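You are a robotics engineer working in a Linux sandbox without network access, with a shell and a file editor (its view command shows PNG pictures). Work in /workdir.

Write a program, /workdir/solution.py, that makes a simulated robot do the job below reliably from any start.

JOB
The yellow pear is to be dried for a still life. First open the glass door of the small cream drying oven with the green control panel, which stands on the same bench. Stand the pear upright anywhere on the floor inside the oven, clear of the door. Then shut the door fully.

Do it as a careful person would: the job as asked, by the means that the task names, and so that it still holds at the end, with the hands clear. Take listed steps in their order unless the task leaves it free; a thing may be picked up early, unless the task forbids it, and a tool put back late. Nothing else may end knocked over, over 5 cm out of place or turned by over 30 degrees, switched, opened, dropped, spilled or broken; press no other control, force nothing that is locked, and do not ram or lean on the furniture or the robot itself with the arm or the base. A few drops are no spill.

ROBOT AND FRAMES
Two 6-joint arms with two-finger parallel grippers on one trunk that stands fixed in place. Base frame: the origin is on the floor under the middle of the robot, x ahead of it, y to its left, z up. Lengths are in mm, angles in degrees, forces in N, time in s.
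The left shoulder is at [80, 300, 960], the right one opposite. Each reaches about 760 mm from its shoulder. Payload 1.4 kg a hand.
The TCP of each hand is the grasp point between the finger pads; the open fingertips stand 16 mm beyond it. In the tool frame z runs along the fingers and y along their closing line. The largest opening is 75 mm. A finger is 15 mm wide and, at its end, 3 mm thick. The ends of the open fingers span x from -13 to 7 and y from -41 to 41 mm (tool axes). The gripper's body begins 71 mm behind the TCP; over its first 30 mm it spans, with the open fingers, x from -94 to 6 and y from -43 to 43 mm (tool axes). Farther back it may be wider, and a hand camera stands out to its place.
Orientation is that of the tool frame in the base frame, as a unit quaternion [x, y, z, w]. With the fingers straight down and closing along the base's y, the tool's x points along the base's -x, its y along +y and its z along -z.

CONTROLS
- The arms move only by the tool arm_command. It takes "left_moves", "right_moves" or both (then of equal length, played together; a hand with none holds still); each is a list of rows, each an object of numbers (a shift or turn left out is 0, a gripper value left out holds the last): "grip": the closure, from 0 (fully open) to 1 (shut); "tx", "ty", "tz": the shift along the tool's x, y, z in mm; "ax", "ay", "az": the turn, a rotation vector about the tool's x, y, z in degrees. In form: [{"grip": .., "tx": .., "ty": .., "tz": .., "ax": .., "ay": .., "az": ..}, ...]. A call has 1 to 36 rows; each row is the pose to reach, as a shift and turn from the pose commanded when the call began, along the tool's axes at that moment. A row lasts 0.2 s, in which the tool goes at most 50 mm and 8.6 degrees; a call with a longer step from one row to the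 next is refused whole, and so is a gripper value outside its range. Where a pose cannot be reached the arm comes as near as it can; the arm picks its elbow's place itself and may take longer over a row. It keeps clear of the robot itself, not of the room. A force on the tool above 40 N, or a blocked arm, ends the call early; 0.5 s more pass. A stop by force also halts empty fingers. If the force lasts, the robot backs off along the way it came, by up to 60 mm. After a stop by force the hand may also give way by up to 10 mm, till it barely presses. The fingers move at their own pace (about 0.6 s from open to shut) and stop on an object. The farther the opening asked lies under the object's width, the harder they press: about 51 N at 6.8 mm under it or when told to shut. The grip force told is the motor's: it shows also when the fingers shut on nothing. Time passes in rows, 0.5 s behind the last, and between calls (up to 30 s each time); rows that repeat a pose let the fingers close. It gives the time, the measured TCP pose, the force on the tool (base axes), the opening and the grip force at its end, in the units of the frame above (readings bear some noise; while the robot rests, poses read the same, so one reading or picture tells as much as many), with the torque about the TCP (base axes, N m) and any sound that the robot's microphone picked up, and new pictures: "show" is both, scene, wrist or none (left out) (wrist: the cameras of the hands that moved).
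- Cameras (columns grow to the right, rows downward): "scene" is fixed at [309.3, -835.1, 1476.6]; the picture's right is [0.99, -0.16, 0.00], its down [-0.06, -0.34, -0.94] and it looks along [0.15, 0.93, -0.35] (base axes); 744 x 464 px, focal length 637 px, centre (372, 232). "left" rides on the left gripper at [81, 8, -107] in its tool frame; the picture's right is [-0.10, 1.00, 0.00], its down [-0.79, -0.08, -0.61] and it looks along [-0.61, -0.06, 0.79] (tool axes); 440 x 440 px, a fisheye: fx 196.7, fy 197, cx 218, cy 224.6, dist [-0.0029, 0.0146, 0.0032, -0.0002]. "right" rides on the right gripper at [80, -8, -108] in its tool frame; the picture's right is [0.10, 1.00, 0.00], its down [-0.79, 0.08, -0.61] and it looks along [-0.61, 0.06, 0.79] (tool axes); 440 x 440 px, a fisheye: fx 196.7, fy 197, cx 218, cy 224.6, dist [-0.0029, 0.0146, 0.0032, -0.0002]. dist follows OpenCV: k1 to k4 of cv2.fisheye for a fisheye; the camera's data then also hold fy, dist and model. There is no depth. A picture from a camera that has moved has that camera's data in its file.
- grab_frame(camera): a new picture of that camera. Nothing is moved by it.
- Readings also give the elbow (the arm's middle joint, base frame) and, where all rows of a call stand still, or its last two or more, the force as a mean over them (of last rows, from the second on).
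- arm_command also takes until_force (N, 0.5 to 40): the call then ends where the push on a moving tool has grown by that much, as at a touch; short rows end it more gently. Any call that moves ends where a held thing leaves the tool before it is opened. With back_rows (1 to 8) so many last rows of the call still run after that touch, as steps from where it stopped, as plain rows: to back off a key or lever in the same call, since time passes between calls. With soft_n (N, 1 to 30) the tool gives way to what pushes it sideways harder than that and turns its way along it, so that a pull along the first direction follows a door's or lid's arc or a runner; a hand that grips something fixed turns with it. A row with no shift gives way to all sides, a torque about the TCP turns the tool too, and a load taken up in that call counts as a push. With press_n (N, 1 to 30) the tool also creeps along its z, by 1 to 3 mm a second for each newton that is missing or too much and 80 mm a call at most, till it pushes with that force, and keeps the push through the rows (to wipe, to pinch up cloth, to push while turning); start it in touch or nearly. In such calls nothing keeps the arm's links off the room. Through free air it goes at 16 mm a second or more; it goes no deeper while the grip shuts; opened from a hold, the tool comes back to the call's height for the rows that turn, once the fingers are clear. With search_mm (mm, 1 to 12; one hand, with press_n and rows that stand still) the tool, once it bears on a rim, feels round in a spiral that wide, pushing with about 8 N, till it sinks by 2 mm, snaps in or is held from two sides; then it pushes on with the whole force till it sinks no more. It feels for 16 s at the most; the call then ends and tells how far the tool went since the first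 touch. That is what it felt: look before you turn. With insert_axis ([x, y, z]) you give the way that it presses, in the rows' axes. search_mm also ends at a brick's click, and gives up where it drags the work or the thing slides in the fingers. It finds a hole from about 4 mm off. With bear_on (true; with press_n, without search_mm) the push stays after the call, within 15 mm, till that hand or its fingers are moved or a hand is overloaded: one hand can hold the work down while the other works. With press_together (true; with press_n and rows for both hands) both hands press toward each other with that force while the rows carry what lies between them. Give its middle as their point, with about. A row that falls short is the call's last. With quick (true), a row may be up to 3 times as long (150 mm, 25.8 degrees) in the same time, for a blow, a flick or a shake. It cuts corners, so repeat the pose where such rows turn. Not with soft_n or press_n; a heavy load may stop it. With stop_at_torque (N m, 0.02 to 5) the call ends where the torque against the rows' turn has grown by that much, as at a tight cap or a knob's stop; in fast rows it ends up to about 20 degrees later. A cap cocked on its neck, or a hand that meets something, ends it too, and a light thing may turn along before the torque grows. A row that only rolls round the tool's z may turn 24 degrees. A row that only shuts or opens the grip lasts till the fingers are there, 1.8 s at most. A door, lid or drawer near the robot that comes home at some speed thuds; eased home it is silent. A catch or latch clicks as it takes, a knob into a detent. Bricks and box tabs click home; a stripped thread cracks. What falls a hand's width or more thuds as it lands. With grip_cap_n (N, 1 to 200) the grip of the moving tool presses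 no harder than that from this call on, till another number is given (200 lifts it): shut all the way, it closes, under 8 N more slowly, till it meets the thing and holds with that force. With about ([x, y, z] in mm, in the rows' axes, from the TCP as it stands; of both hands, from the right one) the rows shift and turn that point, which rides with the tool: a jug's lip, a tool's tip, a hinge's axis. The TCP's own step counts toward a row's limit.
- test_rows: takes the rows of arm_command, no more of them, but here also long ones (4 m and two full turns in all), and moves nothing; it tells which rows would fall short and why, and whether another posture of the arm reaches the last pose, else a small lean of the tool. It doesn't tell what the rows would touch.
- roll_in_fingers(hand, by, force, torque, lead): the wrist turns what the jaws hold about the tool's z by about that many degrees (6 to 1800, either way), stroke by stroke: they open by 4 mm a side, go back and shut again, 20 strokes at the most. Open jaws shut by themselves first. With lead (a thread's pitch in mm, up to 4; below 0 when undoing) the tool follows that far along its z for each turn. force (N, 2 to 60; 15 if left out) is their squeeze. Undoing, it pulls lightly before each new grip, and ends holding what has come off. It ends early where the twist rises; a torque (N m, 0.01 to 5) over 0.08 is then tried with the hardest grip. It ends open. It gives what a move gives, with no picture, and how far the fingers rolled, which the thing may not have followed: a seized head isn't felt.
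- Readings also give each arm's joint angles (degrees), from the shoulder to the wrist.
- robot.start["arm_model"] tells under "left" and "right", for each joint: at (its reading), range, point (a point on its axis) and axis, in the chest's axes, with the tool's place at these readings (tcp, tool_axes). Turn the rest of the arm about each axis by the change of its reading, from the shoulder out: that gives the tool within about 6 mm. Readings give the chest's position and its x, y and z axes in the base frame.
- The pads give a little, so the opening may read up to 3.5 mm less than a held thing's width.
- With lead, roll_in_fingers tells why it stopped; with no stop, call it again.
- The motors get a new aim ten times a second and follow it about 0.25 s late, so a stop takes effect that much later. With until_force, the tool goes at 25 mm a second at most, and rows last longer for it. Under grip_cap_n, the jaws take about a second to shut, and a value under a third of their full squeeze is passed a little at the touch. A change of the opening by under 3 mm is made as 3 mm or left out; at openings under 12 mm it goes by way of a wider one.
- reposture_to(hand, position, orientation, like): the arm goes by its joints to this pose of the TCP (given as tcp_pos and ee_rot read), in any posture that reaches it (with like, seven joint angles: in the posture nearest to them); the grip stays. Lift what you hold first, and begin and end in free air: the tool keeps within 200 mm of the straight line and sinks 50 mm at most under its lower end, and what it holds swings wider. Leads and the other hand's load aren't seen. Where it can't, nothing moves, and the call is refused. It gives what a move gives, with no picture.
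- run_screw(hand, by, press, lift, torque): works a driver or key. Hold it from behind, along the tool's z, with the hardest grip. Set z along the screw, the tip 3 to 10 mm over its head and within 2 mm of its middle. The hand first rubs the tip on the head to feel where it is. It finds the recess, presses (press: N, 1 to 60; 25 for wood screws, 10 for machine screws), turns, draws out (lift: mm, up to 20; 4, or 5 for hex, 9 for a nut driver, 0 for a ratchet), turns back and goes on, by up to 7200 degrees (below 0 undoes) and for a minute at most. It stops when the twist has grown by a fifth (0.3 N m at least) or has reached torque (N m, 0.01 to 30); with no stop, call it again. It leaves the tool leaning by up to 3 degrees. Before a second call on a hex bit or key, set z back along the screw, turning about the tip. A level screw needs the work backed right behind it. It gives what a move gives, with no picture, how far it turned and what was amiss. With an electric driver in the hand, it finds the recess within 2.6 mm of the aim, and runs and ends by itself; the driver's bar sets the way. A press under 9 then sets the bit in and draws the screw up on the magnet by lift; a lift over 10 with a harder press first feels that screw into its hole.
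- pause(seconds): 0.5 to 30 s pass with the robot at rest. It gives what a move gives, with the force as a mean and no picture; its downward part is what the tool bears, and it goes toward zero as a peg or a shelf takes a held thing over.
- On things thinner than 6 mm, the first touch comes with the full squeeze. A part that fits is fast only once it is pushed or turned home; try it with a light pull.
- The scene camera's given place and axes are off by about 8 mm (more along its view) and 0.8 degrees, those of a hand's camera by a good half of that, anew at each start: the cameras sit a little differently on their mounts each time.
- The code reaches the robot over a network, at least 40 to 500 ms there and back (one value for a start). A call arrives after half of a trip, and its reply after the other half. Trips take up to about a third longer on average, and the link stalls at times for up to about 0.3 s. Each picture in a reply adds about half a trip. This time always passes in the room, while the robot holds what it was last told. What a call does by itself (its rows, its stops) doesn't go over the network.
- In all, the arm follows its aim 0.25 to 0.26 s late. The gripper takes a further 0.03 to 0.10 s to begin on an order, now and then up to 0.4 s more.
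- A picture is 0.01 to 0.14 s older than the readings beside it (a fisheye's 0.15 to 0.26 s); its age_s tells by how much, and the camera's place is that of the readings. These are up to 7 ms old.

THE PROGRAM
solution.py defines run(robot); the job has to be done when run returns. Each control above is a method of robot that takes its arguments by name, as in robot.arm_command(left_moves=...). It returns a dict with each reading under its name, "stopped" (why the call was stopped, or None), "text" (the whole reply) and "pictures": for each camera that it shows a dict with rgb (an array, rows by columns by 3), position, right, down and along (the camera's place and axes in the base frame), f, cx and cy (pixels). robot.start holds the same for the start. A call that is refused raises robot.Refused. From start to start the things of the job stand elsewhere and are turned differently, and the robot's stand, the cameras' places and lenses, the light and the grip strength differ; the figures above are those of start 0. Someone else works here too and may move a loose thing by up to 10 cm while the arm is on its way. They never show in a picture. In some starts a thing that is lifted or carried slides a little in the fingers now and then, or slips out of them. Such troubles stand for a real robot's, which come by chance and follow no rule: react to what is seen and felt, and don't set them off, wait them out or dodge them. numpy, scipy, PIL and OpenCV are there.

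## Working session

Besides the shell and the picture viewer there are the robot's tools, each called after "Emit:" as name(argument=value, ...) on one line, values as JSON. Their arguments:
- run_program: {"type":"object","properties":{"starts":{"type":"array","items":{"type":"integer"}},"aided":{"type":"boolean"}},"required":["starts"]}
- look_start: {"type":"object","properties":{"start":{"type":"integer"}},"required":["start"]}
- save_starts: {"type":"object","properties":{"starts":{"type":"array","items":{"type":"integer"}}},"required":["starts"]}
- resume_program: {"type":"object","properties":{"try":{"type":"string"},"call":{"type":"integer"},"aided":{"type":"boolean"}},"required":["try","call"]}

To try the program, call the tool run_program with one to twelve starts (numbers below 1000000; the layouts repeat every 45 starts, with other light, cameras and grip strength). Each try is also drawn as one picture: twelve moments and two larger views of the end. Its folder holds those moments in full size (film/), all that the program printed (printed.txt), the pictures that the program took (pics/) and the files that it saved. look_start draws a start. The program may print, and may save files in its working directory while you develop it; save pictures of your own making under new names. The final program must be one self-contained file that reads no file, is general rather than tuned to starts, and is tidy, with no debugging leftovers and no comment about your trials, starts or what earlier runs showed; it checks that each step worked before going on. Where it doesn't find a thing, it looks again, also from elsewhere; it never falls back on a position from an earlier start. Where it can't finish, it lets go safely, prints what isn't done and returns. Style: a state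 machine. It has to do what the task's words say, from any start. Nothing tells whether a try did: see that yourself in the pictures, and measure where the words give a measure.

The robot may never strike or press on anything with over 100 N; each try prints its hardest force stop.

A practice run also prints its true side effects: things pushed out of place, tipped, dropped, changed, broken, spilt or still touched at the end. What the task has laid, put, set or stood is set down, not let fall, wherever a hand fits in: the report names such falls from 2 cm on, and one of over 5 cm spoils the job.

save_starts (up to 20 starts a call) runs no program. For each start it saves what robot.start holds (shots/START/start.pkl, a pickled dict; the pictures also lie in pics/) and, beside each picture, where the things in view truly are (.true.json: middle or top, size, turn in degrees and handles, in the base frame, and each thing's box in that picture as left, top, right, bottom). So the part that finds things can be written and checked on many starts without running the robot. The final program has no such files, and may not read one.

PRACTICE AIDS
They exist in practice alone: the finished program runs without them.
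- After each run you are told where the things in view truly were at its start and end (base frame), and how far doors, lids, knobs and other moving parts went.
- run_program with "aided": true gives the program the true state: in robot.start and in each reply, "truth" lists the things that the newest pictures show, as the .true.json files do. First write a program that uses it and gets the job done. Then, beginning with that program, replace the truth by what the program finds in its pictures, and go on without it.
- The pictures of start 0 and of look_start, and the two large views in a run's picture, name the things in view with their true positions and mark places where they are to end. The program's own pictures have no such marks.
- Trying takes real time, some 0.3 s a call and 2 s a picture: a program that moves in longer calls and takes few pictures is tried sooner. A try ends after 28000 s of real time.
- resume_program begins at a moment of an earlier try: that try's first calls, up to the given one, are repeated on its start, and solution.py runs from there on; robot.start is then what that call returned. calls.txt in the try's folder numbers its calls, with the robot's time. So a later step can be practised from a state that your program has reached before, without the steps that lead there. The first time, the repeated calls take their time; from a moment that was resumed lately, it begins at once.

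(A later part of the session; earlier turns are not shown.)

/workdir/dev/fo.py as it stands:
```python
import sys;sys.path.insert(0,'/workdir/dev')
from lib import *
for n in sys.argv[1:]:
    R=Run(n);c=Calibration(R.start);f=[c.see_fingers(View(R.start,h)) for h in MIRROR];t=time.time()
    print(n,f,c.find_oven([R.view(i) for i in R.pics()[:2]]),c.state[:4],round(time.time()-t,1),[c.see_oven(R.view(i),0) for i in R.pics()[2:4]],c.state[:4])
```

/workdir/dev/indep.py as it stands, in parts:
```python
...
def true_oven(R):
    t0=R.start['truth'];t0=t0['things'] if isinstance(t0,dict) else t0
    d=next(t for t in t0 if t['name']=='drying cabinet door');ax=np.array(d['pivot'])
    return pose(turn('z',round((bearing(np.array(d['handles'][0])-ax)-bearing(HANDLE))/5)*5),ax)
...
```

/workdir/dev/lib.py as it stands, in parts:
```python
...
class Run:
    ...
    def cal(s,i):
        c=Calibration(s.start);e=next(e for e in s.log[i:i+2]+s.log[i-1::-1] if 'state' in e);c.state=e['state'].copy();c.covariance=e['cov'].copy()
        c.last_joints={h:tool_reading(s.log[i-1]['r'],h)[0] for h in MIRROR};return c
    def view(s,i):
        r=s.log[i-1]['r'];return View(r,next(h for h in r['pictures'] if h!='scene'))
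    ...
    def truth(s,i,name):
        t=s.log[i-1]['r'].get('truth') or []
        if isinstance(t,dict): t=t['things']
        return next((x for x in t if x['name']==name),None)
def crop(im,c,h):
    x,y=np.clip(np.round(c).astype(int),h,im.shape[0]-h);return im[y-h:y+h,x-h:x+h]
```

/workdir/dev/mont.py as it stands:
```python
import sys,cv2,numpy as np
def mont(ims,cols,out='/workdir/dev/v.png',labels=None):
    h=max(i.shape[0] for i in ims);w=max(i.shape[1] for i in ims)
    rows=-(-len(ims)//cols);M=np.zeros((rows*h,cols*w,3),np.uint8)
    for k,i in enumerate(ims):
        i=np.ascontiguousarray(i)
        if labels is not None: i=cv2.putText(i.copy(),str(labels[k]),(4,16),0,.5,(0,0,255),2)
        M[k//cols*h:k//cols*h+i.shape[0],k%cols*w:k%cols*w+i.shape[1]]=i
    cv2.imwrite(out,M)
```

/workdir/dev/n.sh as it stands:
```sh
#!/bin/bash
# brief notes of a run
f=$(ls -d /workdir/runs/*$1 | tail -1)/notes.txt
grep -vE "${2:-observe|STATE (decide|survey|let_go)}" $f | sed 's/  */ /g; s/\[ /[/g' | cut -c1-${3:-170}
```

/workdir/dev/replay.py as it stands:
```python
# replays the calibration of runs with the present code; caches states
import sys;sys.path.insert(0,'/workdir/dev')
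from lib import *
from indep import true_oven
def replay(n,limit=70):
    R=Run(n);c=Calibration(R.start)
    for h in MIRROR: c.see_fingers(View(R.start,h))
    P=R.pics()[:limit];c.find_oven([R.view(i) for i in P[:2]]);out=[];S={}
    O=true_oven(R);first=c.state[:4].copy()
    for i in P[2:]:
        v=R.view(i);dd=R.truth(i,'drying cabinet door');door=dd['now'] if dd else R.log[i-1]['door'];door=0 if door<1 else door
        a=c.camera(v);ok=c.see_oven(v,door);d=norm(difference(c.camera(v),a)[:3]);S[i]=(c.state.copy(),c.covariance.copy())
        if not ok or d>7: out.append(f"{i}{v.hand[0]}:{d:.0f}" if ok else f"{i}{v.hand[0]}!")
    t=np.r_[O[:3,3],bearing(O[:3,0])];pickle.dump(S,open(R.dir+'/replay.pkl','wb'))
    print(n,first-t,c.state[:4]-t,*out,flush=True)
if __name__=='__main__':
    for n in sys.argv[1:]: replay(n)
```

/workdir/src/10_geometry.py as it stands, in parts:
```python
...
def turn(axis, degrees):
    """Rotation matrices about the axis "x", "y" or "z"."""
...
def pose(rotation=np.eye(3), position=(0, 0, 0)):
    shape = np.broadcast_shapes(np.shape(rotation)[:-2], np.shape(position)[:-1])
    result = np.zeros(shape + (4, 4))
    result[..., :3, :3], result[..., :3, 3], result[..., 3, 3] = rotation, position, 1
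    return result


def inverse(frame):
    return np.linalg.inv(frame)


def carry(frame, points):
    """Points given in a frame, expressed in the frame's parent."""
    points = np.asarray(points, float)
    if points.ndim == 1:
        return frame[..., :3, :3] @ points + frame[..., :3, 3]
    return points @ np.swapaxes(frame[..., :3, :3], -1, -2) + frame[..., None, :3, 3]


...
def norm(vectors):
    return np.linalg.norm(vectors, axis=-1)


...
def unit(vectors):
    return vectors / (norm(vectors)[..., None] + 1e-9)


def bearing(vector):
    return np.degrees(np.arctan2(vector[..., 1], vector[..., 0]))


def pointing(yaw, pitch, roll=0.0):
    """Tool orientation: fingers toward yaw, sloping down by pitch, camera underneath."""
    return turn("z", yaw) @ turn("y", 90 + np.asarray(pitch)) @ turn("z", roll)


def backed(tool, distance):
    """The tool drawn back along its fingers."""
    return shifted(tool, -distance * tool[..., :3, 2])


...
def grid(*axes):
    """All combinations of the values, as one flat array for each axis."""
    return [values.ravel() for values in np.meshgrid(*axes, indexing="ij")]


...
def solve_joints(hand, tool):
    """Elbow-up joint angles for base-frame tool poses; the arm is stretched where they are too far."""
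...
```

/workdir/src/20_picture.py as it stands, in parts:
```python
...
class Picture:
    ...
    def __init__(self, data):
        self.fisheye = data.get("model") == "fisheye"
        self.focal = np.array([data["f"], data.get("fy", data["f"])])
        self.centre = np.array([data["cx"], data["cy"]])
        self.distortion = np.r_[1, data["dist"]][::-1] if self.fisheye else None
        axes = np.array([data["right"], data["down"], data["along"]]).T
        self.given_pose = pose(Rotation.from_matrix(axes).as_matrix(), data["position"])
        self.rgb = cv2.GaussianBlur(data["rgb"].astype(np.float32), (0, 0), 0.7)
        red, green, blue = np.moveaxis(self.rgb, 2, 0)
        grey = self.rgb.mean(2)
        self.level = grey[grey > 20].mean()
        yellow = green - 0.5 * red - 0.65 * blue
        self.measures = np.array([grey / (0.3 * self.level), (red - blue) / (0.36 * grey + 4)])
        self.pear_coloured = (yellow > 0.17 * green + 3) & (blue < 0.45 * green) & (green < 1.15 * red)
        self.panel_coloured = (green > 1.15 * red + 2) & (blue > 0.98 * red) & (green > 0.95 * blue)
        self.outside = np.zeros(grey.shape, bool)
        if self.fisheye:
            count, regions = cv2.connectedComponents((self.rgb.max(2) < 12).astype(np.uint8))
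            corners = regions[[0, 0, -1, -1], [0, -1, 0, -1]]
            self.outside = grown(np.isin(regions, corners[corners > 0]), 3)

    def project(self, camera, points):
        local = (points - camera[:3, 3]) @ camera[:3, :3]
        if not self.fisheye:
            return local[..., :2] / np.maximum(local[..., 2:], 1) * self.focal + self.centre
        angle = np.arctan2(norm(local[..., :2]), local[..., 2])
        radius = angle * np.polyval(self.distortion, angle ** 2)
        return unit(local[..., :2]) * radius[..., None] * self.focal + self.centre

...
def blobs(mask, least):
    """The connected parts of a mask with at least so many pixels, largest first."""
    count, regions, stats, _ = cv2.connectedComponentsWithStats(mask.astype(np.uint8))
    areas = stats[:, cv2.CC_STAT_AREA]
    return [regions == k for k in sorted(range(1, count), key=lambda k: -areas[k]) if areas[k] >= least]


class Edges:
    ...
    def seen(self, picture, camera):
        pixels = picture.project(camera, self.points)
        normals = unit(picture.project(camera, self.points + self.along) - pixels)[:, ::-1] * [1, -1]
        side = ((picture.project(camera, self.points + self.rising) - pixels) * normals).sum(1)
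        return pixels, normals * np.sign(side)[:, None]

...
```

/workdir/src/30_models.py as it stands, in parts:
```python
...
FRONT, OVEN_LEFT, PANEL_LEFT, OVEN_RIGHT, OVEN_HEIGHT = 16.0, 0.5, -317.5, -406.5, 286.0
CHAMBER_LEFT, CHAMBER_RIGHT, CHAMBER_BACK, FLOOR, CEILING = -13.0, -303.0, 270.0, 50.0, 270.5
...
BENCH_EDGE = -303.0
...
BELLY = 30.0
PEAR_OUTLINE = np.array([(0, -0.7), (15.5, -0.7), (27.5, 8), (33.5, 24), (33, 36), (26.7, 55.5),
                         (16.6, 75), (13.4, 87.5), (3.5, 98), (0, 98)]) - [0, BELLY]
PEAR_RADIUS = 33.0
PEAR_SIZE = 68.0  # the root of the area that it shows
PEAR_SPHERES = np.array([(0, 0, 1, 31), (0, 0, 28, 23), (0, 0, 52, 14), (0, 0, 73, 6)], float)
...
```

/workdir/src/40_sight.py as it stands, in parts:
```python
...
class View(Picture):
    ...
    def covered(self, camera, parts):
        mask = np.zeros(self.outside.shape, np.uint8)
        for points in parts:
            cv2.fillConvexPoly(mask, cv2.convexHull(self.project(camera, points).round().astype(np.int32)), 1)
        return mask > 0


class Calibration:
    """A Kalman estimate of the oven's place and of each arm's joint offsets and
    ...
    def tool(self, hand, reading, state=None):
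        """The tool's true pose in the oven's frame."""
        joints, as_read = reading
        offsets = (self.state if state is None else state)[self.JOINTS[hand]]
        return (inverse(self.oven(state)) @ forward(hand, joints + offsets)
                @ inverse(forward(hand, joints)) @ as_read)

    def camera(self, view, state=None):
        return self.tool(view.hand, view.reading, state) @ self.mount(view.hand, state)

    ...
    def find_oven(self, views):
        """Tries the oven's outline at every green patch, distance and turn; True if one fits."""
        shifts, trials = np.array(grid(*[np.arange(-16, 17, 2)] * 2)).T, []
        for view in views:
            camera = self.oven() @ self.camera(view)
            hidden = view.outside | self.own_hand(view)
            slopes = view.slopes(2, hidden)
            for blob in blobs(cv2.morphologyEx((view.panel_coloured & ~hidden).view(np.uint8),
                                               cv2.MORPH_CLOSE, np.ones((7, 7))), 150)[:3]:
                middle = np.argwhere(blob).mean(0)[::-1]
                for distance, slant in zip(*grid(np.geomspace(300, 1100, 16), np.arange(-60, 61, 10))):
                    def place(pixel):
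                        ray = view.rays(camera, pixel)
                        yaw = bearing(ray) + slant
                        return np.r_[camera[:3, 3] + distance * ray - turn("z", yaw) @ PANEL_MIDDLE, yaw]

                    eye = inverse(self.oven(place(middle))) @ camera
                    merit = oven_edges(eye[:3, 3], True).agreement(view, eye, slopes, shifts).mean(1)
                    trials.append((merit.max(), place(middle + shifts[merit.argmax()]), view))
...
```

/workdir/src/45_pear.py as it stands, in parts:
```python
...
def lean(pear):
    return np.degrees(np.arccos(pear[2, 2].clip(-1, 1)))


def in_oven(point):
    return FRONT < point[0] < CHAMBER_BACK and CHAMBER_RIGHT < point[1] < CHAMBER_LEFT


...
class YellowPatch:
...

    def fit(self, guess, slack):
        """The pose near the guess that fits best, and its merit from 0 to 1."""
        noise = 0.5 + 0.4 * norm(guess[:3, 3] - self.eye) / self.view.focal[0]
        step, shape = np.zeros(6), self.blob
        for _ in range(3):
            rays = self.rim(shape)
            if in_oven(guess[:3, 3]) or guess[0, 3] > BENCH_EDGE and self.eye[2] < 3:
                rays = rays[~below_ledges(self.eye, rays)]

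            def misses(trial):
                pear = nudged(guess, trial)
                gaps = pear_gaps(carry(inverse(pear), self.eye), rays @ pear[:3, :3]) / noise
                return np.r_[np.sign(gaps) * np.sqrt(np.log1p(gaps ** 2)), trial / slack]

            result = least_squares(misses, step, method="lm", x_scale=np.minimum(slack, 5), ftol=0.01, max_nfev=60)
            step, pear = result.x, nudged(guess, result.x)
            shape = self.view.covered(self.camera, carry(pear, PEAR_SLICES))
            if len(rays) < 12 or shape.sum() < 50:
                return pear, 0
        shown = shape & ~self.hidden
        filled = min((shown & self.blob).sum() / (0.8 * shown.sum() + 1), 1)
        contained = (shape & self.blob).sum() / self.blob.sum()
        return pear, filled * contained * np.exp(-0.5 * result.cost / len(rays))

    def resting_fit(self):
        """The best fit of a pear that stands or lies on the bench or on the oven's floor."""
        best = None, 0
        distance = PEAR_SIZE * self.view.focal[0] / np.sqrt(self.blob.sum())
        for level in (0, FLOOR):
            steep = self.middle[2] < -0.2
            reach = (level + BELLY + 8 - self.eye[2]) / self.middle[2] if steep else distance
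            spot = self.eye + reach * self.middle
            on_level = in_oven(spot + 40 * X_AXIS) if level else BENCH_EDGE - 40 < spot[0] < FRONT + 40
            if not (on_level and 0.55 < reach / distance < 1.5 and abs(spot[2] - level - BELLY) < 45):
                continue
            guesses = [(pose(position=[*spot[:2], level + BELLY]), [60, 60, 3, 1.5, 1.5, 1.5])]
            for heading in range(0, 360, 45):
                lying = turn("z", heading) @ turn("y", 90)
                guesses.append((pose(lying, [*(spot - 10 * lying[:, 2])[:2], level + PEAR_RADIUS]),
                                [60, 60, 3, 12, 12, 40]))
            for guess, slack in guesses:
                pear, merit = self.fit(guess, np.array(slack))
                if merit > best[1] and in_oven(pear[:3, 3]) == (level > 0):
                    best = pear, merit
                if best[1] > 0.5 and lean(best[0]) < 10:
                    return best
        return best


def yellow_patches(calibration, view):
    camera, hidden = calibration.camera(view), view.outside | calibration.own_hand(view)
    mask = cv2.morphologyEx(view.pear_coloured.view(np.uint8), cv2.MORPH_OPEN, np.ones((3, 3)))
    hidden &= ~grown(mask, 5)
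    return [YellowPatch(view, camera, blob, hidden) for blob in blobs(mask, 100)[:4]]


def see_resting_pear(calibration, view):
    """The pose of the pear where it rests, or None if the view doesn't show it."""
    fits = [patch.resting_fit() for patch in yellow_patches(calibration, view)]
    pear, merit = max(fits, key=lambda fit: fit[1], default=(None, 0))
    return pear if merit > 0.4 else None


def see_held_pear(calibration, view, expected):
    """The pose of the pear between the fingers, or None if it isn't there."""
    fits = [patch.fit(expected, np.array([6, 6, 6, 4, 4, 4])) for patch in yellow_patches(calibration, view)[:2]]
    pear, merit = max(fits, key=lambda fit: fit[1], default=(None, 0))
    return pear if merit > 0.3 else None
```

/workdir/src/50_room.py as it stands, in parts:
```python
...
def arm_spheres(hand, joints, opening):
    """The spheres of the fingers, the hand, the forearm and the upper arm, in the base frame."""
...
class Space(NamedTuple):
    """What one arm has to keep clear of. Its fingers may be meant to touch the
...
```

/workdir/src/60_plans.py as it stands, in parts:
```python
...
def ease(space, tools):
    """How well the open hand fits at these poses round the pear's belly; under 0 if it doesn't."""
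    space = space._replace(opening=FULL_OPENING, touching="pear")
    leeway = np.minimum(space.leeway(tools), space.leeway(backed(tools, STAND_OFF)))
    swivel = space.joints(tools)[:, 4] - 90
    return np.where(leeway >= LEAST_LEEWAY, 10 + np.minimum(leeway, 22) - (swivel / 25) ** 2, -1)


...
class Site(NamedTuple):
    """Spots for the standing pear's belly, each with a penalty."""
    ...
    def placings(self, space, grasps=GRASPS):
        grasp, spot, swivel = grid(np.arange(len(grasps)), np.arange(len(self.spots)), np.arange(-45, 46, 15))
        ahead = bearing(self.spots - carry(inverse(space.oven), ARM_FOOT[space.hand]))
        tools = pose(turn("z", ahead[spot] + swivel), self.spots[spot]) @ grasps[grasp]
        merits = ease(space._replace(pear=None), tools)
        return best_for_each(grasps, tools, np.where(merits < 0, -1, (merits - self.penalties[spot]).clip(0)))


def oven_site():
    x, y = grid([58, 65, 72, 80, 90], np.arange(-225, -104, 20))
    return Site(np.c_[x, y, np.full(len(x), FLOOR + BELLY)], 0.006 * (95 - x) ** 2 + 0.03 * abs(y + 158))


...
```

View /workdir/dev/v.png

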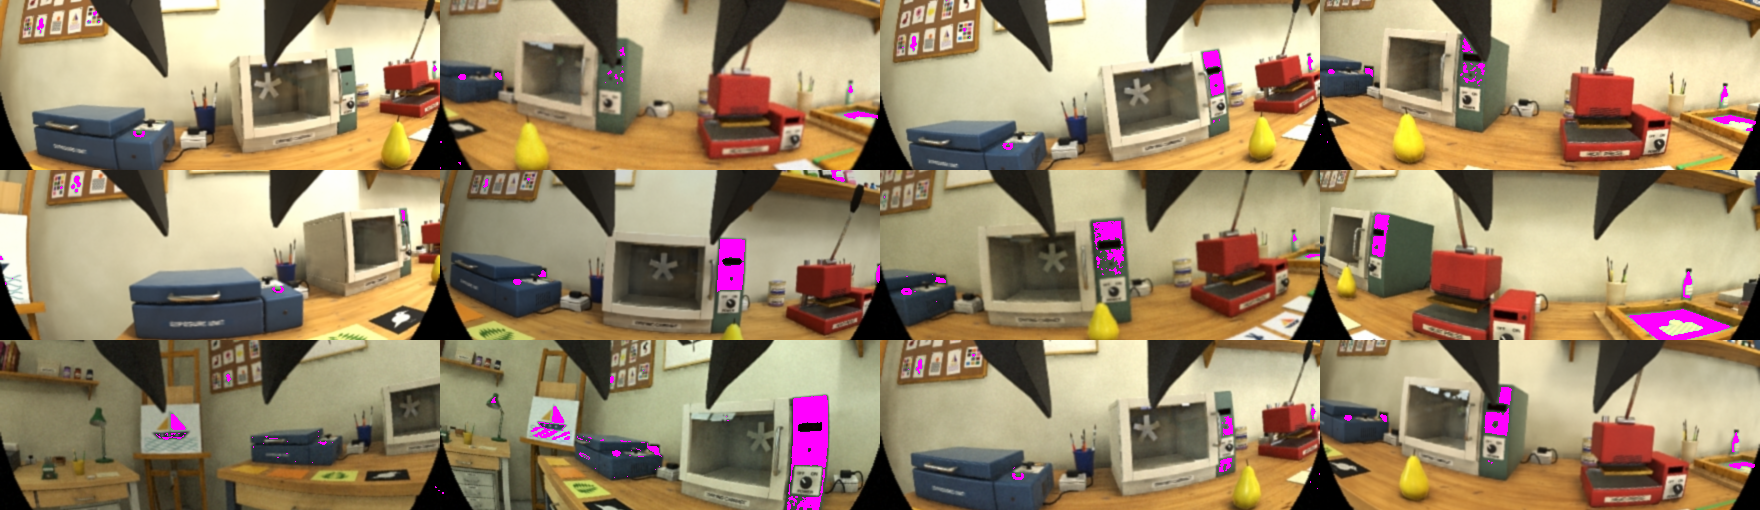

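```bash
cd /workdir; python - <<'E'
p='src/20_picture.py';s=open(p).read()
s=s.replace("        self.panel_coloured = (green > 1.15 * red + 2) & (blue > 0.98 * red) & (green > 0.95 * blue)\n","")
s=s.replace('''    def project(self, camera, points):''','''    def panel_coloured(self):
        """The pixels that are a dull green beside the picture's pale parts."""
        brightest = self.rgb.max(2)
        pale = (brightest > self.level) & (brightest < 245) & (self.rgb.min(2) > 0.65 * brightest)
        red, green, blue = np.moveaxis(cv2.blur(self.rgb, (3, 3)) / np.median(self.rgb[pale], 0), 2, 0)
        return (green > 1.1 * red) & (green < 1.7 * red) & (abs(blue - green) < 0.16 * green) & (green < 0.9)

    def project(self, camera, points):''')
open(p,'w').write(s)
p='src/40_sight.py';s=open(p).read()
a=s.index("            for blob in blobs(cv2.morphologyEx((view.panel");b=s.index("                for distance, slant in")
s=s[:a]+'''            green = cv2.blur((view.panel_coloured() & ~hidden).astype(np.float32), (15, 41))
            for _ in range(6):
                _, most, _, middle = cv2.minMaxLoc(green)
                if most < 0.2:
                    break
                cv2.ellipse(green, middle, (20, 50), 0, 0, 360, 0, -1)
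'''+s[b:]
open(p,'w').write(s)
E
python - <<'E'
import sys;sys.path.insert(0,'/workdir/dev')
from lib import *
ims=[]
for n in '016_start17 016_start2 016_start1 016_start18 016_start21 015_start16 016_start3 016_start20'.split():
    R=Run(n)
    for i in (5,6):
        v=R.view(i);im=v.rgb[...,::-1].astype(np.uint8).copy();im[v.panel_coloured()&~v.outside]=(255,0,255);ims.append(im[::-1,::-1][170:340].copy())
mont(ims,4)
E
(python dev/fo.py 016_start17 016_start2 016_start1 016_start18 & python dev/fo.py 016_start21 015_start16 016_start3 016_start20; wait) | sed 's/np.int64//g'
```

```text
016_start17 [(58), (57)] True [684.8 223.  877.5  -0.5] 9.5 [0, (186)] [684.2 217.4 880.5  -1.3]
016_start2 [(56), (59)] True [696.  282.8 875.3   0.4] 9.7 [(194), (162)] [691.4 258.3 879.   -2. ]
016_start1 [(61), (53)] True [ 689.2 -118.3  872.5    0.5] 7.0 [(186), (184)] [ 688.3 -115.9  874.6    0.6]
016_start18 [(63), (59)] True [632.2 633.5 888.7   0.6] 13.9 [(174), (173)] [628.6 636.2 883.8   1.3]
016_start21 [(52), (54)] True [ 755.8 -339.5  877.3  -43.4] 9.5 [(197), (186)] [ 750.8 -356.3  877.4  -44.6]
015_start16 [(60), (61)] True [688.9 236.6 878.9   1.3] 9.9 [(190), (162)] [683.8 218.5 880.9  -0.7]
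016_start3 [(50), (60)] True [669.3 268.2 886.9  -0.6] 9.9 [(188), (175)] [668.7 281.5 880.9   0.8]
016_start20 [(60), (61)] True [690.9 483.1 880.6   1.1] 12.9 [(197), (172)] [695.3 470.5 881.6  -0.4]
```

View /workdir/dev/v.png

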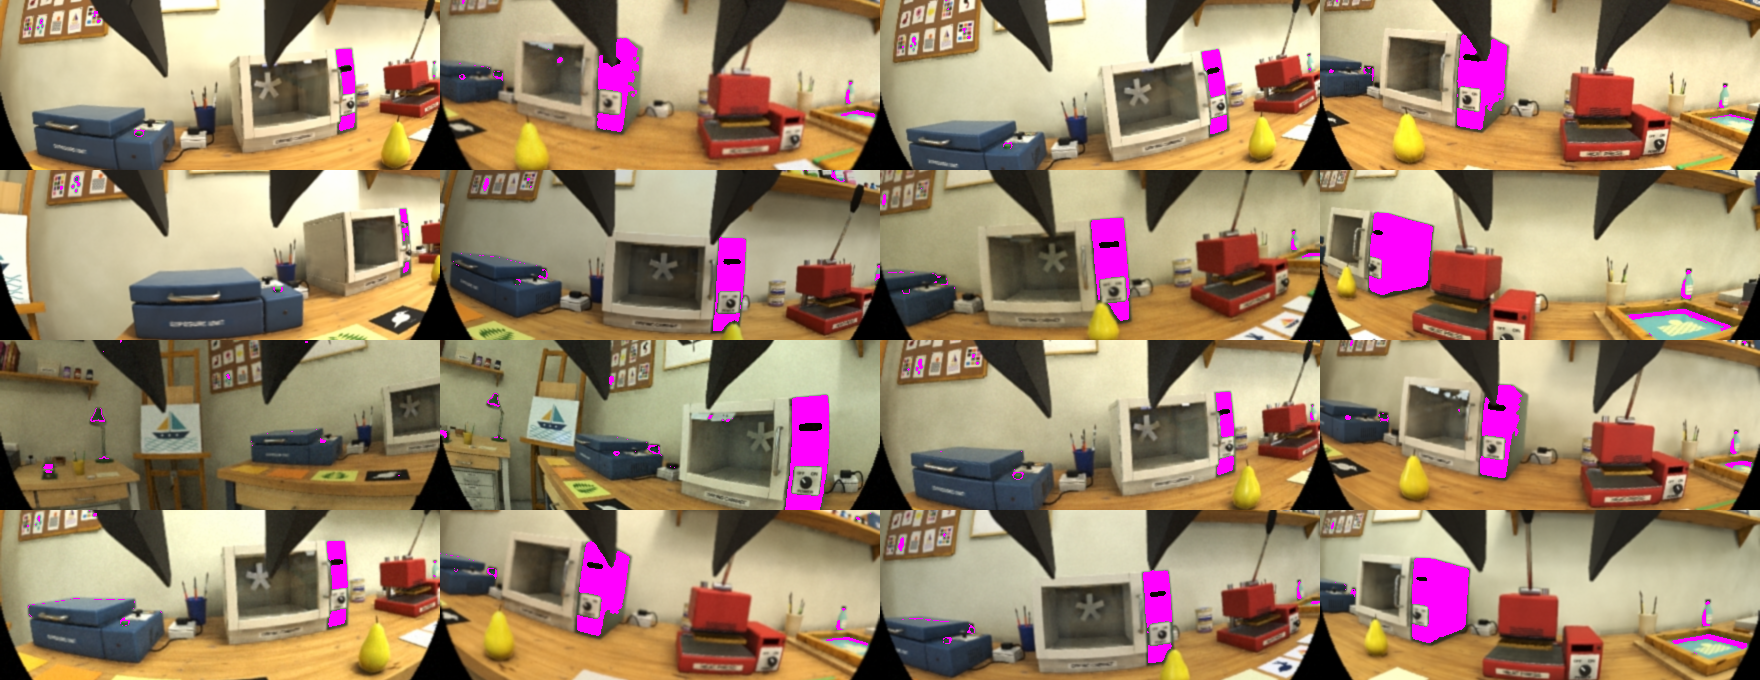

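```bash
cd /workdir; python - <<'E'
p='src/45_pear.py';s=open(p).read()
a=s.index("    def resting_fit");b=s.index("def yellow_patches")
s=s[:a]+'''    def resting_fits(self):
        """The fits of a pear that stands or lies on the bench or on the oven's floor."""
        distance = PEAR_SIZE * self.view.focal[0] / np.sqrt(self.blob.sum())
        for level in (0, FLOOR):
            steep = self.middle[2] < -0.2
            reach = (level + BELLY + 8 - self.eye[2]) / self.middle[2] if steep else distance
            spot = self.eye + reach * self.middle
            on_level = in_oven(spot + 40 * X_AXIS) if level else BENCH_EDGE - 40 < spot[0] < FRONT + 40
            if not (on_level and 0.55 < reach / distance < 1.5 and abs(spot[2] - level - BELLY) < 45):
                continue
            spot[2] = level + BELLY
            pear, merit = self.fit(pose(position=spot), np.array([60, 60, 3, 1.5, 1.5, 1.5]))
            yield pose(position=pear[:3, 3]), merit * (in_oven(pear[:3, 3]) == (level > 0))
            for heading in range(0, 360, 45) if merit < 0.7 else ():
                guess = lying(spot - 10 * turn("z", heading)[:, 0], heading)
                pear, merit = self.fit(guess, np.array([60, 60, 3, 1.5, 1.5, 40]))
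                yield lying(pear[:3, 3], bearing(pear[:3, 2])), merit * (in_oven(pear[:3, 3]) == (level > 0))


'''+s[b:]
s=s.replace('''def in_oven(point):''','''def lying(spot, heading):
    """The pear on its side, with its belly at the spot and its stem toward the heading."""
    return pose(turn("z", heading) @ turn("y", LYING_LEAN), spot)


def in_oven(point):''')
s=s.replace("fits = [patch.resting_fit() for patch in yellow_patches(calibration, view)]","fits = [fit for patch in yellow_patches(calibration, view) for fit in patch.resting_fits()]")
open(p,'w').write(s)
p='src/30_models.py';s=open(p).read()
s=s.replace("PEAR_RADIUS = 33.0\n","PEAR_RADIUS, LYING_LEAN = 33.0, 113.0\n")
open(p,'w').write(s)
p='dev/replay.py';s=open(p).read()
s=s.replace("c.find_oven([R.view(i) for i in P[:2]])","c.find_oven([R.view(i) for i in P[:2]])").replace("limit=70","limit=60")
open(p,'w').write(s)
E
cat > dev/pe.py <<'E'
import sys;sys.path.insert(0,'/workdir/dev')
from lib import *
from indep import true_oven
def pe(n):
    R=Run(n);S=pickle.load(open(R.dir+'/replay.pkl','rb'));c=Calibration(R.start);O=true_oven(R);seen=set();rows=[]
    for i,(st,cov) in S.items():
        v=R.view(i);t=R.truth(i,'pear');c.state=st
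        if t is None or 45<v.opening<70: continue
        T=carry(inverse(O),t['centre'])-[0,0,18.5*np.cos(np.radians(t['tilt']))];eye=c.camera(v)[:3,3]
        key=(v.hand,*(eye/30).round(),*(T/8).round())
        if key in seen: continue
        seen.add(key)
        fits=[f for p in yellow_patches(c,v) for f in p.resting_fits()]
        up=max([f for f in fits if lean(f[0])<10],key=lambda f:f[1],default=(np.eye(4),0));ly=max([f for f in fits if lean(f[0])>10],key=lambda f:f[1],default=(np.eye(4),0))
        b=up if t['tilt']<30 else ly;e=b[0][:3,3]-T;u=unit(T-eye)
        rows.append((n,i,v.hand[0],norm(T-eye),t['tilt'],up[1],ly[1],e@u,e@unit(np.cross(Z_AXIS,u)),e[2],in_oven(T),R.log[i-1]['door']))
    return rows
if __name__=='__main__':
    rows=[r for n in sys.argv[2:] for r in pe(n)];pickle.dump(rows,open(f'/workdir/dev/pe{sys.argv[1]}.pkl','wb'))
E
cat > dev/pes.py <<'E'
import pickle,numpy as np
np.set_printoptions(precision=2,suppress=True,linewidth=170)
rows=[r for k in '01' for r in pickle.load(open(f'/workdir/dev/pe{k}.pkl','rb'))]
good=[r for r in rows if r[4]<30 and r[5]>max(.45,r[6]+.08)]
for lo,hi in((0,215),(215,330),(330,560),(560,2000)):
  for ov in (0,1):
    a=np.array([r[5:10] for r in good if lo<r[3]<=hi and r[10]==ov])
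    if len(a): print(lo,hi,'oven'*ov,len(a),'merit',np.percentile(a[:,0],[0,50]),'err',a[:,2:].mean(0),a[:,2:].std(0))
for r in rows:
    if r not in good or abs(r[7])>.05*r[3]+3: print(r[0][4:],r[1],r[2],f'd{r[3]:.0f} t{r[4]} up{r[5]:.2f} ly{r[6]:.2f} e {r[7]:.0f} {r[8]:.0f} {r[9]:.0f}','oven'*int(r[10]),f'door{r[11]:.0f}')
E
A="016_start2 016_start1 016_start3 016_start5 015_start0"; B="016_start17 016_start18 016_start20 016_start21 015_start16"
((python dev/replay.py $A >/dev/null; python dev/pe.py 0 $A) & (python dev/replay.py $B | grep start17; python dev/pe.py 1 $B); wait); python dev/pes.py
```

```text
016_start17 [ 0.8 -5.  -2.5 -0.5] [ -1.9 -11.6  -1.8  -1.1] 9l! 10r:7 19l:12
0 215  24 merit [0.76 0.9 ] err [5.7  1.27 0.6 ] [2.42 2.11 2.02]
0 215 oven 6 merit [0.91 0.93] err [ 4.77 -0.82  0.33] [1.96 1.34 0.84]
215 330  23 merit [0.63 0.9 ] err [8.36 1.28 0.75] [7.77 1.73 2.1 ]
330 560  45 merit [0.75 0.83] err [ 4.86  1.04 -1.85] [12.86  1.69  3.24]
560 2000  7 merit [0.66 0.85] err [10.57 -0.   -2.94] [8.64 1.6  2.44]
560 2000 oven 13 merit [0.7  0.87] err [17.82 -2.19 -4.62] [8.7  1.02 1.19]
start2 15 l d129 t0 up0.00 ly0.00 e -342 37 -30  door0
start1 11 l d793 t0 up0.63 ly0.57 e 3 1 1  door0
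start1 15 r d255 t0 up0.76 ly0.00 e 22 -0 4  door0
start1 43 l d793 t0 up0.59 ly0.56 e 11 2 -1  door0
start1 47 r d95 t0 up0.00 ly0.00 e 62 -412 -30  door0
start1 50 l d793 t0 up0.57 ly0.52 e 20 1 -3  door0
start1 65 r d183 t0 up0.00 ly0.44 e -161 32 -1  door86
start1 83 r d185 t0 up0.00 ly0.51 e -161 33 0  door86
start1 134 l d750 t0 up0.42 ly0.40 e 78 -2 -5  door86
start1 135 r d548 t0 up0.64 ly0.62 e -4 0 -1  door86
start1 138 r d257 t0 up0.78 ly0.00 e 34 2 -2  door86
start1 143 r d546 t0 up0.67 ly0.62 e -4 -0 -1  door86
start3 12 r d425 t0 up0.79 ly0.00 e 44 -2 -9  door0
start3 15 l d114 t0 up0.00 ly0.00 e -273 -66 -30  door0
start3 54 l d114 t0 up0.00 ly0.00 e 54 -368 -30  door0
start3 106 l d113 t0 up0.00 ly0.00 e 68 -365 -30  door0
start5 22 r d497 t0 up0.78 ly0.00 e 33 -2 -9  door0
start5 49 l d100 t0 up0.00 ly0.00 e -301 28 -30  door0
start5 92 l d577 t0 up0.59 ly0.54 e 27 0 1 oven door103
start0 39 l d86 t0 up0.00 ly0.00 e -286 122 -30  door0
start0 84 l d578 t0 up0.51 ly0.49 e 25 2 8 oven door108
start17 9 l d562 t0 up0.00 ly0.00 e -77 375 -30  door0
start17 19 l d102 t0 up0.00 ly0.00 e -284 -86 -30  door0
start17 45 l d255 t0 up0.76 ly0.00 e 24 1 7  door107
start17 58 l d508 t113 up0.41 ly0.78 e 16 17 -2  door107
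start17 59 r d328 t113 up0.64 ly0.94 e 21 -8 -2  door107
start17 62 l d253 t113 up0.51 ly0.92 e 14 16 3  door107
start17 64 l d177 t113 up0.51 ly0.93 e 13 20 3  door107
start17 78 l d563 t113 up0.39 ly0.71 e 4 12 1  door107
start17 79 r d643 t113 up0.53 ly0.78 e 63 -2 -10  door107
start18 49 l d98 t0 up0.00 ly0.00 e -209 217 -30  door0
start18 89 l d555 t0 up0.00 ly0.00 e -119 144 -80 oven door69
start18 101 l d613 t0 up0.70 ly0.00 e 34 -2 -5 oven door0
start20 40 l d90 t0 up0.00 ly0.00 e 9 -428 -30  door0
start21 15 r d100 t0 up0.00 ly0.00 e -263 294 -30  door0
start21 54 l d950 t0 up0.00 ly0.00 e -86 149 -80 oven door72
start21 58 r d534 t0 up0.00 ly0.00 e -99 149 -80 oven door72
start21 61 l d950 t0 up0.00 ly0.00 e -85 149 -80 oven door73
start16 22 l d91 t0 up0.00 ly0.00 e -294 37 -30  door0
start16 64 l d572 t0 up0.00 ly0.00 e -122 59 -80 oven door107
```

```bash
cd /workdir; cat > dev/pv.py <<'E'
import sys;sys.path.insert(0,'/workdir/dev')
from lib import *
ims=[]
for a in sys.argv[2:]:
    n,i=a.split(':');i=int(i);R=Run(n);import os
    c=R.cal(i+1)
    if os.path.exists(R.dir+'/replay.pkl'): c.state=pickle.load(open(R.dir+'/replay.pkl','rb')).get(i,(c.state,))[0]
    v=R.view(i);cam=c.camera(v);P=yellow_patches(c,v);z=3
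    im=cv2.resize(v.rgb[...,::-1].clip(0,255).astype(np.uint8),None,fx=z,fy=z,interpolation=cv2.INTER_CUBIC)
    def outline(m,col):
        cv2.drawContours(im,cv2.findContours(cv2.resize(m.view(np.uint8),None,fx=z,fy=z,interpolation=0),cv2.RETR_LIST,cv2.CHAIN_APPROX_NONE)[0],-1,col,1)
    fits=[(f,p) for p in P for f in p.resting_fits()];(b,m),p=max(fits,key=lambda f:f[0][1],default=((None,0),P[0]))
    for q in P: outline(q.blob,(255,0,255))
    outline(p.hidden,(255,255,0))
    if b is not None: outline(v.covered(cam,carry(b,PEAR_SLICES)),(0,255,0))
    ims.append(crop(im,np.argwhere(p.blob).mean(0)[::-1]*z,210)[::-1,::-1].copy())
mont(ims,int(sys.argv[1]),labels=[a[4:] for a in sys.argv[2:]])
E
python dev/pv.py 4 016_start1:65 016_start1:83 016_start1:15 016_start1:138 016_start17:45 016_start3:12 016_start5:22 016_start1:134 && echo ok
```

```text
ok
```

View /workdir/dev/v.png

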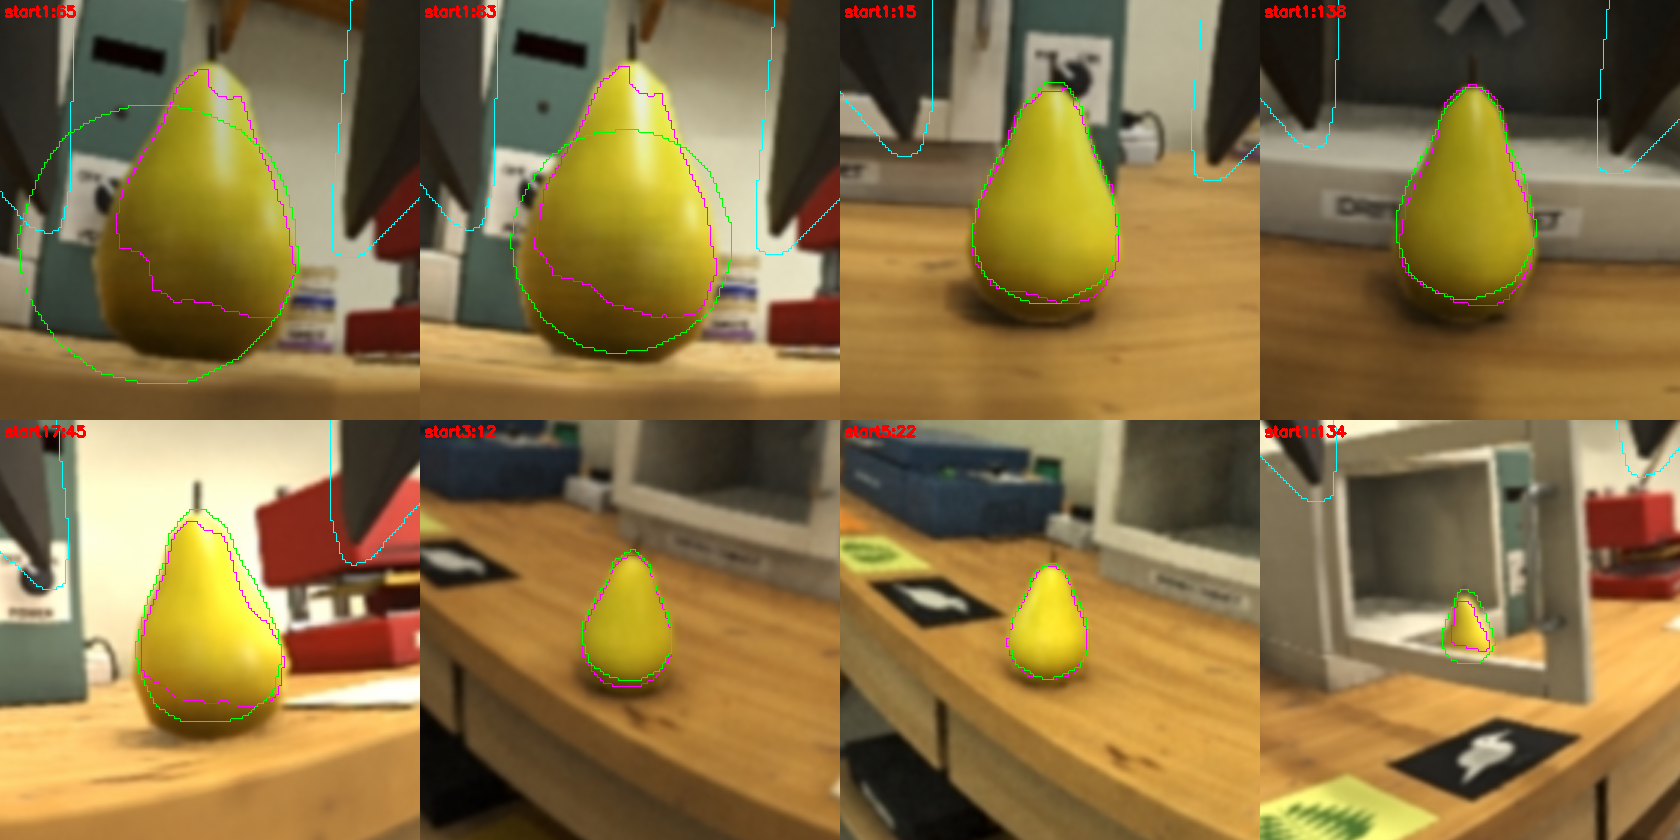

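```bash
cd /workdir; python - <<'E'
p='src/45_pear.py';s=open(p).read()
s=s.replace('''    def fit(self, guess, slack):
        """The pose near the guess that fits best, and its merit from 0 to 1."""
        noise = 0.5 + 0.4 * norm(guess[:3, 3] - self.eye) / self.view.focal[0]
''','''    def fit(self, guess, slack, resting=True):
        """The pose near the guess that fits best, and its merit from 0 to 1.
        A resting pear's underside merges with its shadow and is left out."""
        distance = norm(guess[:3, 3] - self.eye)
        noise = 0.5 + 0.4 * distance / self.view.focal[0]
''')
s=s.replace('''            if in_oven(guess[:3, 3]) or guess''','''            if resting:
                rays = rays[(self.middle[2] - rays[:, 2]) * distance < 22]
            if in_oven(guess[:3, 3]) or guess''')
s=s.replace("patch.fit(expected, np.array([6, 6, 6, 4, 4, 4]))","patch.fit(expected, np.array([6, 6, 6, 4, 4, 4]), resting=False)")
open(p,'w').write(s)
p='src/30_models.py';s=open(p).read()
a=s.index("PEAR_OUTLINE =");b=s.index("PEAR_RADIUS")
s=s[:a]+'''PEAR_OUTLINE = np.array([(0, 0), (15, 0), (26.8, 8.5), (32.7, 24), (32.2, 36), (26, 55),
                         (16.2, 74), (13, 86), (3.4, 96.5), (0, 96.5)]) - [0, BELLY]
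'''+s[b:]
open(p,'w').write(s)
E
cat > dev/pe.sh <<'E'
cd /workdir; A="016_start2 016_start1 016_start3 016_start5 015_start0"; B="016_start17 016_start18 016_start20 016_start21 015_start16"
(python dev/pe.py 0 $A & python dev/pe.py 1 $B; wait); python dev/pes.py | grep -vE " d[0-9]{2} | d1[0-3][0-9] "
E
bash dev/pe.sh
```

```text
0 215  26 merit [0.69 0.9 ] err [2.96 1.33 1.57] [3.69 2.07 1.8 ]
0 215 oven 6 merit [0.92 0.95] err [ 0.79 -0.84  0.01] [2.57 1.32 1.14]
215 330  23 merit [0.6  0.93] err [1.56 1.16 1.29] [7.   1.7  1.86]
330 560  47 merit [0.81 0.96] err [ 8.33  0.91 -0.95] [4.79 1.72 1.97]
560 2000  10 merit [0.47 0.85] err [22.77  0.49 -2.29] [13.8   1.3   2.28]
560 2000 oven 15 merit [0.47 0.94] err [ 5.63 -1.74 -1.38] [15.31  1.39  2.08]
start1 43 l d793 t0 up0.73 ly0.00 e 43 2 -3  door0
start1 50 l d793 t0 up0.63 ly0.56 e 42 2 -4  door0
start1 138 r d257 t0 up0.87 ly0.00 e 23 2 -0  door86
start1 154 r d223 t0 up0.81 ly0.00 e 19 2 -0  door86
start1 156 r d182 t0 up0.83 ly0.00 e 13 -0 3  door86
start17 9 l d562 t0 up0.00 ly0.00 e -77 375 -30  door0
start17 58 l d508 t113 up0.45 ly0.85 e 15 18 -1  door107
start17 59 r d328 t113 up0.64 ly0.95 e 16 -8 1  door107
start17 62 l d253 t113 up0.46 ly0.90 e 7 16 3  door107
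start17 64 l d177 t113 up0.46 ly0.91 e 6 19 2  door107
start17 78 l d563 t113 up0.38 ly0.87 e 5 12 1  door107
start17 79 r d643 t113 up0.53 ly0.84 e 37 -1 -5  door107
start18 12 r d702 t0 up0.84 ly0.00 e 39 0 -6  door0
start18 89 l d555 t0 up0.00 ly0.00 e -119 144 -80 oven door69
start21 54 l d950 t0 up0.00 ly0.00 e -86 149 -80 oven door72
start21 58 r d534 t0 up0.00 ly0.00 e -99 149 -80 oven door72
start21 61 l d950 t0 up0.00 ly0.00 e -85 149 -80 oven door73
start16 64 l d572 t0 up0.00 ly0.00 e -122 59 -80 oven door107
```

```bash
cd /workdir; python dev/pv.py 4 016_start1:138 016_start1:154 016_start1:156 016_start1:65 && python - <<'E'
import sys;sys.path.insert(0,'/workdir/dev')
from lib import *
R=Run('016_start1');S=pickle.load(open(R.dir+'/replay.pkl','rb'));c=Calibration(R.start)
for i in (138,154,156): c.state=S[i][0];print(R.truth(i,'pear'),c.camera(R.view(i))[:3,3])
E
```

```text
{'name': 'pear', 'centre': [642.0, -292.0, 928.0], 'size': [66.0, 66.0, 97.0], 'yaw': 173.0, 'tilt': 0, 'foot_top_z': [880.0, 977.0]} [-283.2 -177.5  118. ]
{'name': 'pear', 'centre': [642.0, -292.0, 928.0], 'size': [66.0, 66.0, 97.0], 'yaw': 173.0, 'tilt': 0, 'foot_top_z': [880.0, 977.0]} [-248.1 -174.6  115.6]
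{'name': 'pear', 'centre': [642.0, -292.0, 928.0], 'size': [66.0, 66.0, 97.0], 'yaw': 173.0, 'tilt': 0, 'foot_top_z': [880.0, 977.0]} [-218.3 -175.6   75.2]
```

View /workdir/dev/v.png

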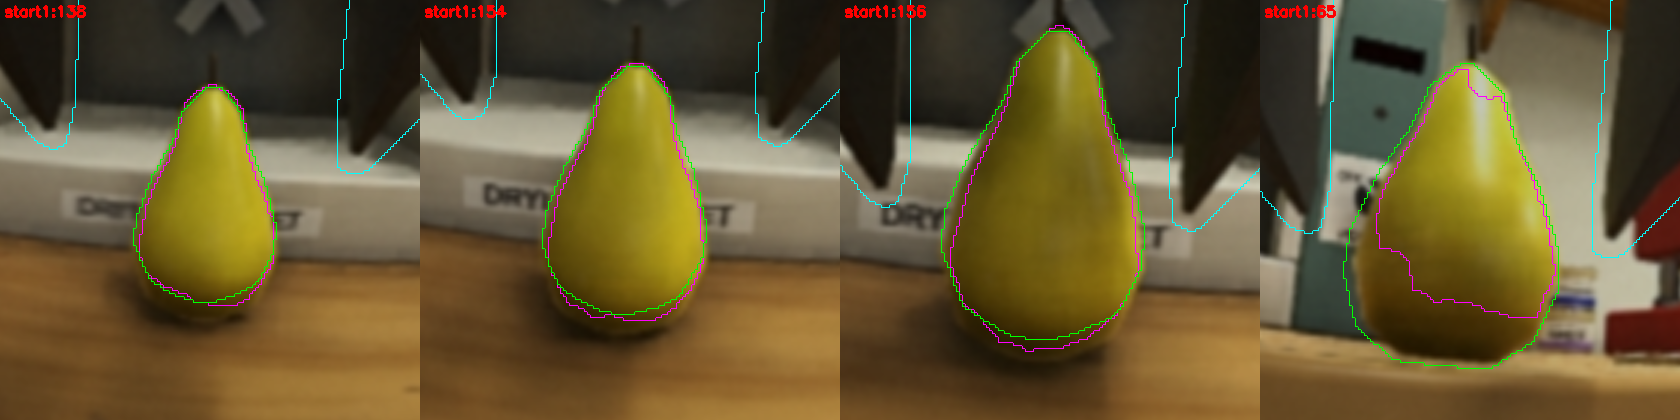

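```bash
cd /workdir; cat > dev/ph.py <<'E'
import sys;sys.path.insert(0,'/workdir/dev')
from lib import *
from indep import true_oven
out=[]
for n in "016_start5 015_start0 016_start18 016_start20 016_start21 015_start16".split():
    R=Run(n);S=pickle.load(open(R.dir+'/replay.pkl','rb'));c=Calibration(R.start);O=true_oven(R)
    for i,(st,cov) in S.items():
        v=R.view(i);t=R.truth(i,'pear');c.state=st
        if t is None or not 45<v.opening<70: continue
        T=carry(inverse(O),t['centre'])-[0,0,18.5];eye=c.camera(v)[:3,3]
        pear,m=max([p.fit(pose(position=T+[3,0,-3]),np.array([6,6,6,4,4,4]),False) for p in yellow_patches(c,v)[:2]],key=lambda f:f[1])
        e=pear[:3,3]-T;u=unit(T-eye);out.append([m,e@u,e@unit(np.cross(Z_AXIS,u)),e[2],lean(pear),t['tilt'],*(inverse(c.tool(v.hand,v.reading))@pear)[:3,3]])
out=np.array(out);print(len(out),out.mean(0),out.std(0),out[:,0].min(),sep='\n')
E
python dev/ph.py; dev/n.sh 016_start20 "observe|STATE (decide|survey|let_go)|door seen|sight" 150 | sed -n '14,26p'
```

```text
38
[ 0.9  8.8  1.3  0.7  3.7  1.8 -3.1  0.4  5.6]
[0.  2.  2.2 2.  1.8 1.8 2.3 0.5 2.1]
0.7769951478469401
[37] wanted 84.32432432432432 [-1. 28. 28. 28. 28.] direct 53
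[37] stroke left [0. 84.3] 0.18
[37] STATE take_handle 93.3
[43] STATE swing_door 114.0
[46] door by hand 83.5 [-297.7 2.4 176.7] [0.1, -3.8, 0.9] 9.0 None
[53] wanted 83.536290178775 [26. 26. 26. 26. 26.] direct 52
[53] STATE take_pear 148.7
[61] gripped 60.3 [-1.7 0.5 2. ]
[61] STATE carry_pear 171.3
[63] held 60.3 [-4.1 -1.3 7.4 -0.1 -6.3 0.2] TRUE [-223.2 -365.3 70.5] 0 83.6
[63] placing [69. -163.9 78.4] -3 [23. 26.7 20.2 27.4 -1. -1. -1. ]
[65] held 60.3 [0.3 -0.2 1.3 -0.4 -0.7 0.8] TRUE [-42.6 -167.9 104.5] 3 83.6
[65] placing [60. -163.7 79.4] -3 [23.4 25.5 17.3 27.2 -1. 19.6 -1. ]
```

```bash
cd /workdir; cat > dev/lie.py <<'E'
import sys;sys.path.insert(0,'/workdir/dev')
from lib import *
O=pose(position=(684,float(sys.argv[1]) if len(sys.argv)>1 else 278,880))
def space(h,door=105):
    o=OTHER[h];hd=np.clip(bearing(carry(O,(-100,-250,0))-ARM_FOOT[o]),-45,45)
    t=pose(turn("z",hd),ARM_FOOT[o])@pose(pointing(0,30),(230,0,160))
    return Space(h,O,np.concatenate(arm_spheres(o,solve_joints(o,t),75)),75,door)
S=[space(h) for h in MIRROR]
phis=np.arange(-180,180,7.5);G=backed(pose(pointing(0,phis),-2*Z_AXIS),3)
x,y=grid(np.arange(-260,-100,35),np.arange(-385,-100,40));site=Site(np.c_[x,y,0*x+BELLY],0*x)
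ok={}
for s in S:
    m=site.placings(s,G)[1];ok[s.hand]=m>=0;print(s.hand,'bench phi',phis[m>=0],'oven',phis[oven_site().placings(s,G)[1]>=0])
g,sp=grid(np.arange(len(G)),np.arange(0,360,10))
L=pose(turn('z',sp))@G[g]
for X in (-290,-250,-200,-150,-100,-60):
    row=''
    for Y in (-400,-320,-240,-160,-100):
        for h in range(0,360,30):
            P=lying([X,Y,BELLY],h);T=P@L;up=T[:,2,2]<0.1;c='.'
            for s in S:
                m=np.full(len(T),-1.);m[up]=ease(s._replace(pear=P),T[up])
                if (m>=0)[ok[s.hand][g]].any(): c='#'
                elif (m>=0).any() and c=='.': c='o'
            row+=c
        row+=' '
    print(X,row)
E
python dev/lie.py
```

```text
left bench phi [ 7.5 15.  22.5 30.  37.5 45.  52.5 60.  67.5 75.  82.5 90. ] oven [22.5 30. ]
right bench phi [ 7.5 15.  22.5 30.  37.5 45.  52.5 60.  67.5 75.  82.5] oven []
-290 oo####ooo##o o##o##o#o### o###o#o#oo## oo##ooo####o ooooooo####o 
-250 oo#o##ooo##o oo#o##ooo##o oo##ooo##o#o ooo#ooo##o#o ooooooo##ooo 
-200 oooo##ooo#oo ooooo#o#o##o oo##o#o#oooo ooooooo##ooo oooooooo#ooo 
-150 oooo##ooo#oo ooooo#o#o#oo ooo#o#o#oooo ooooooo##ooo oooooooo#ooo 
-100 ooooooooo#oo ooooooooo#oo ooo#oooooooo oooooooooooo ooo..ooo#..o 
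-60 ooo.oooooo.o oooooooooooo oooooooooooo oo..ooooo.oo oo...ooo#..o 
```

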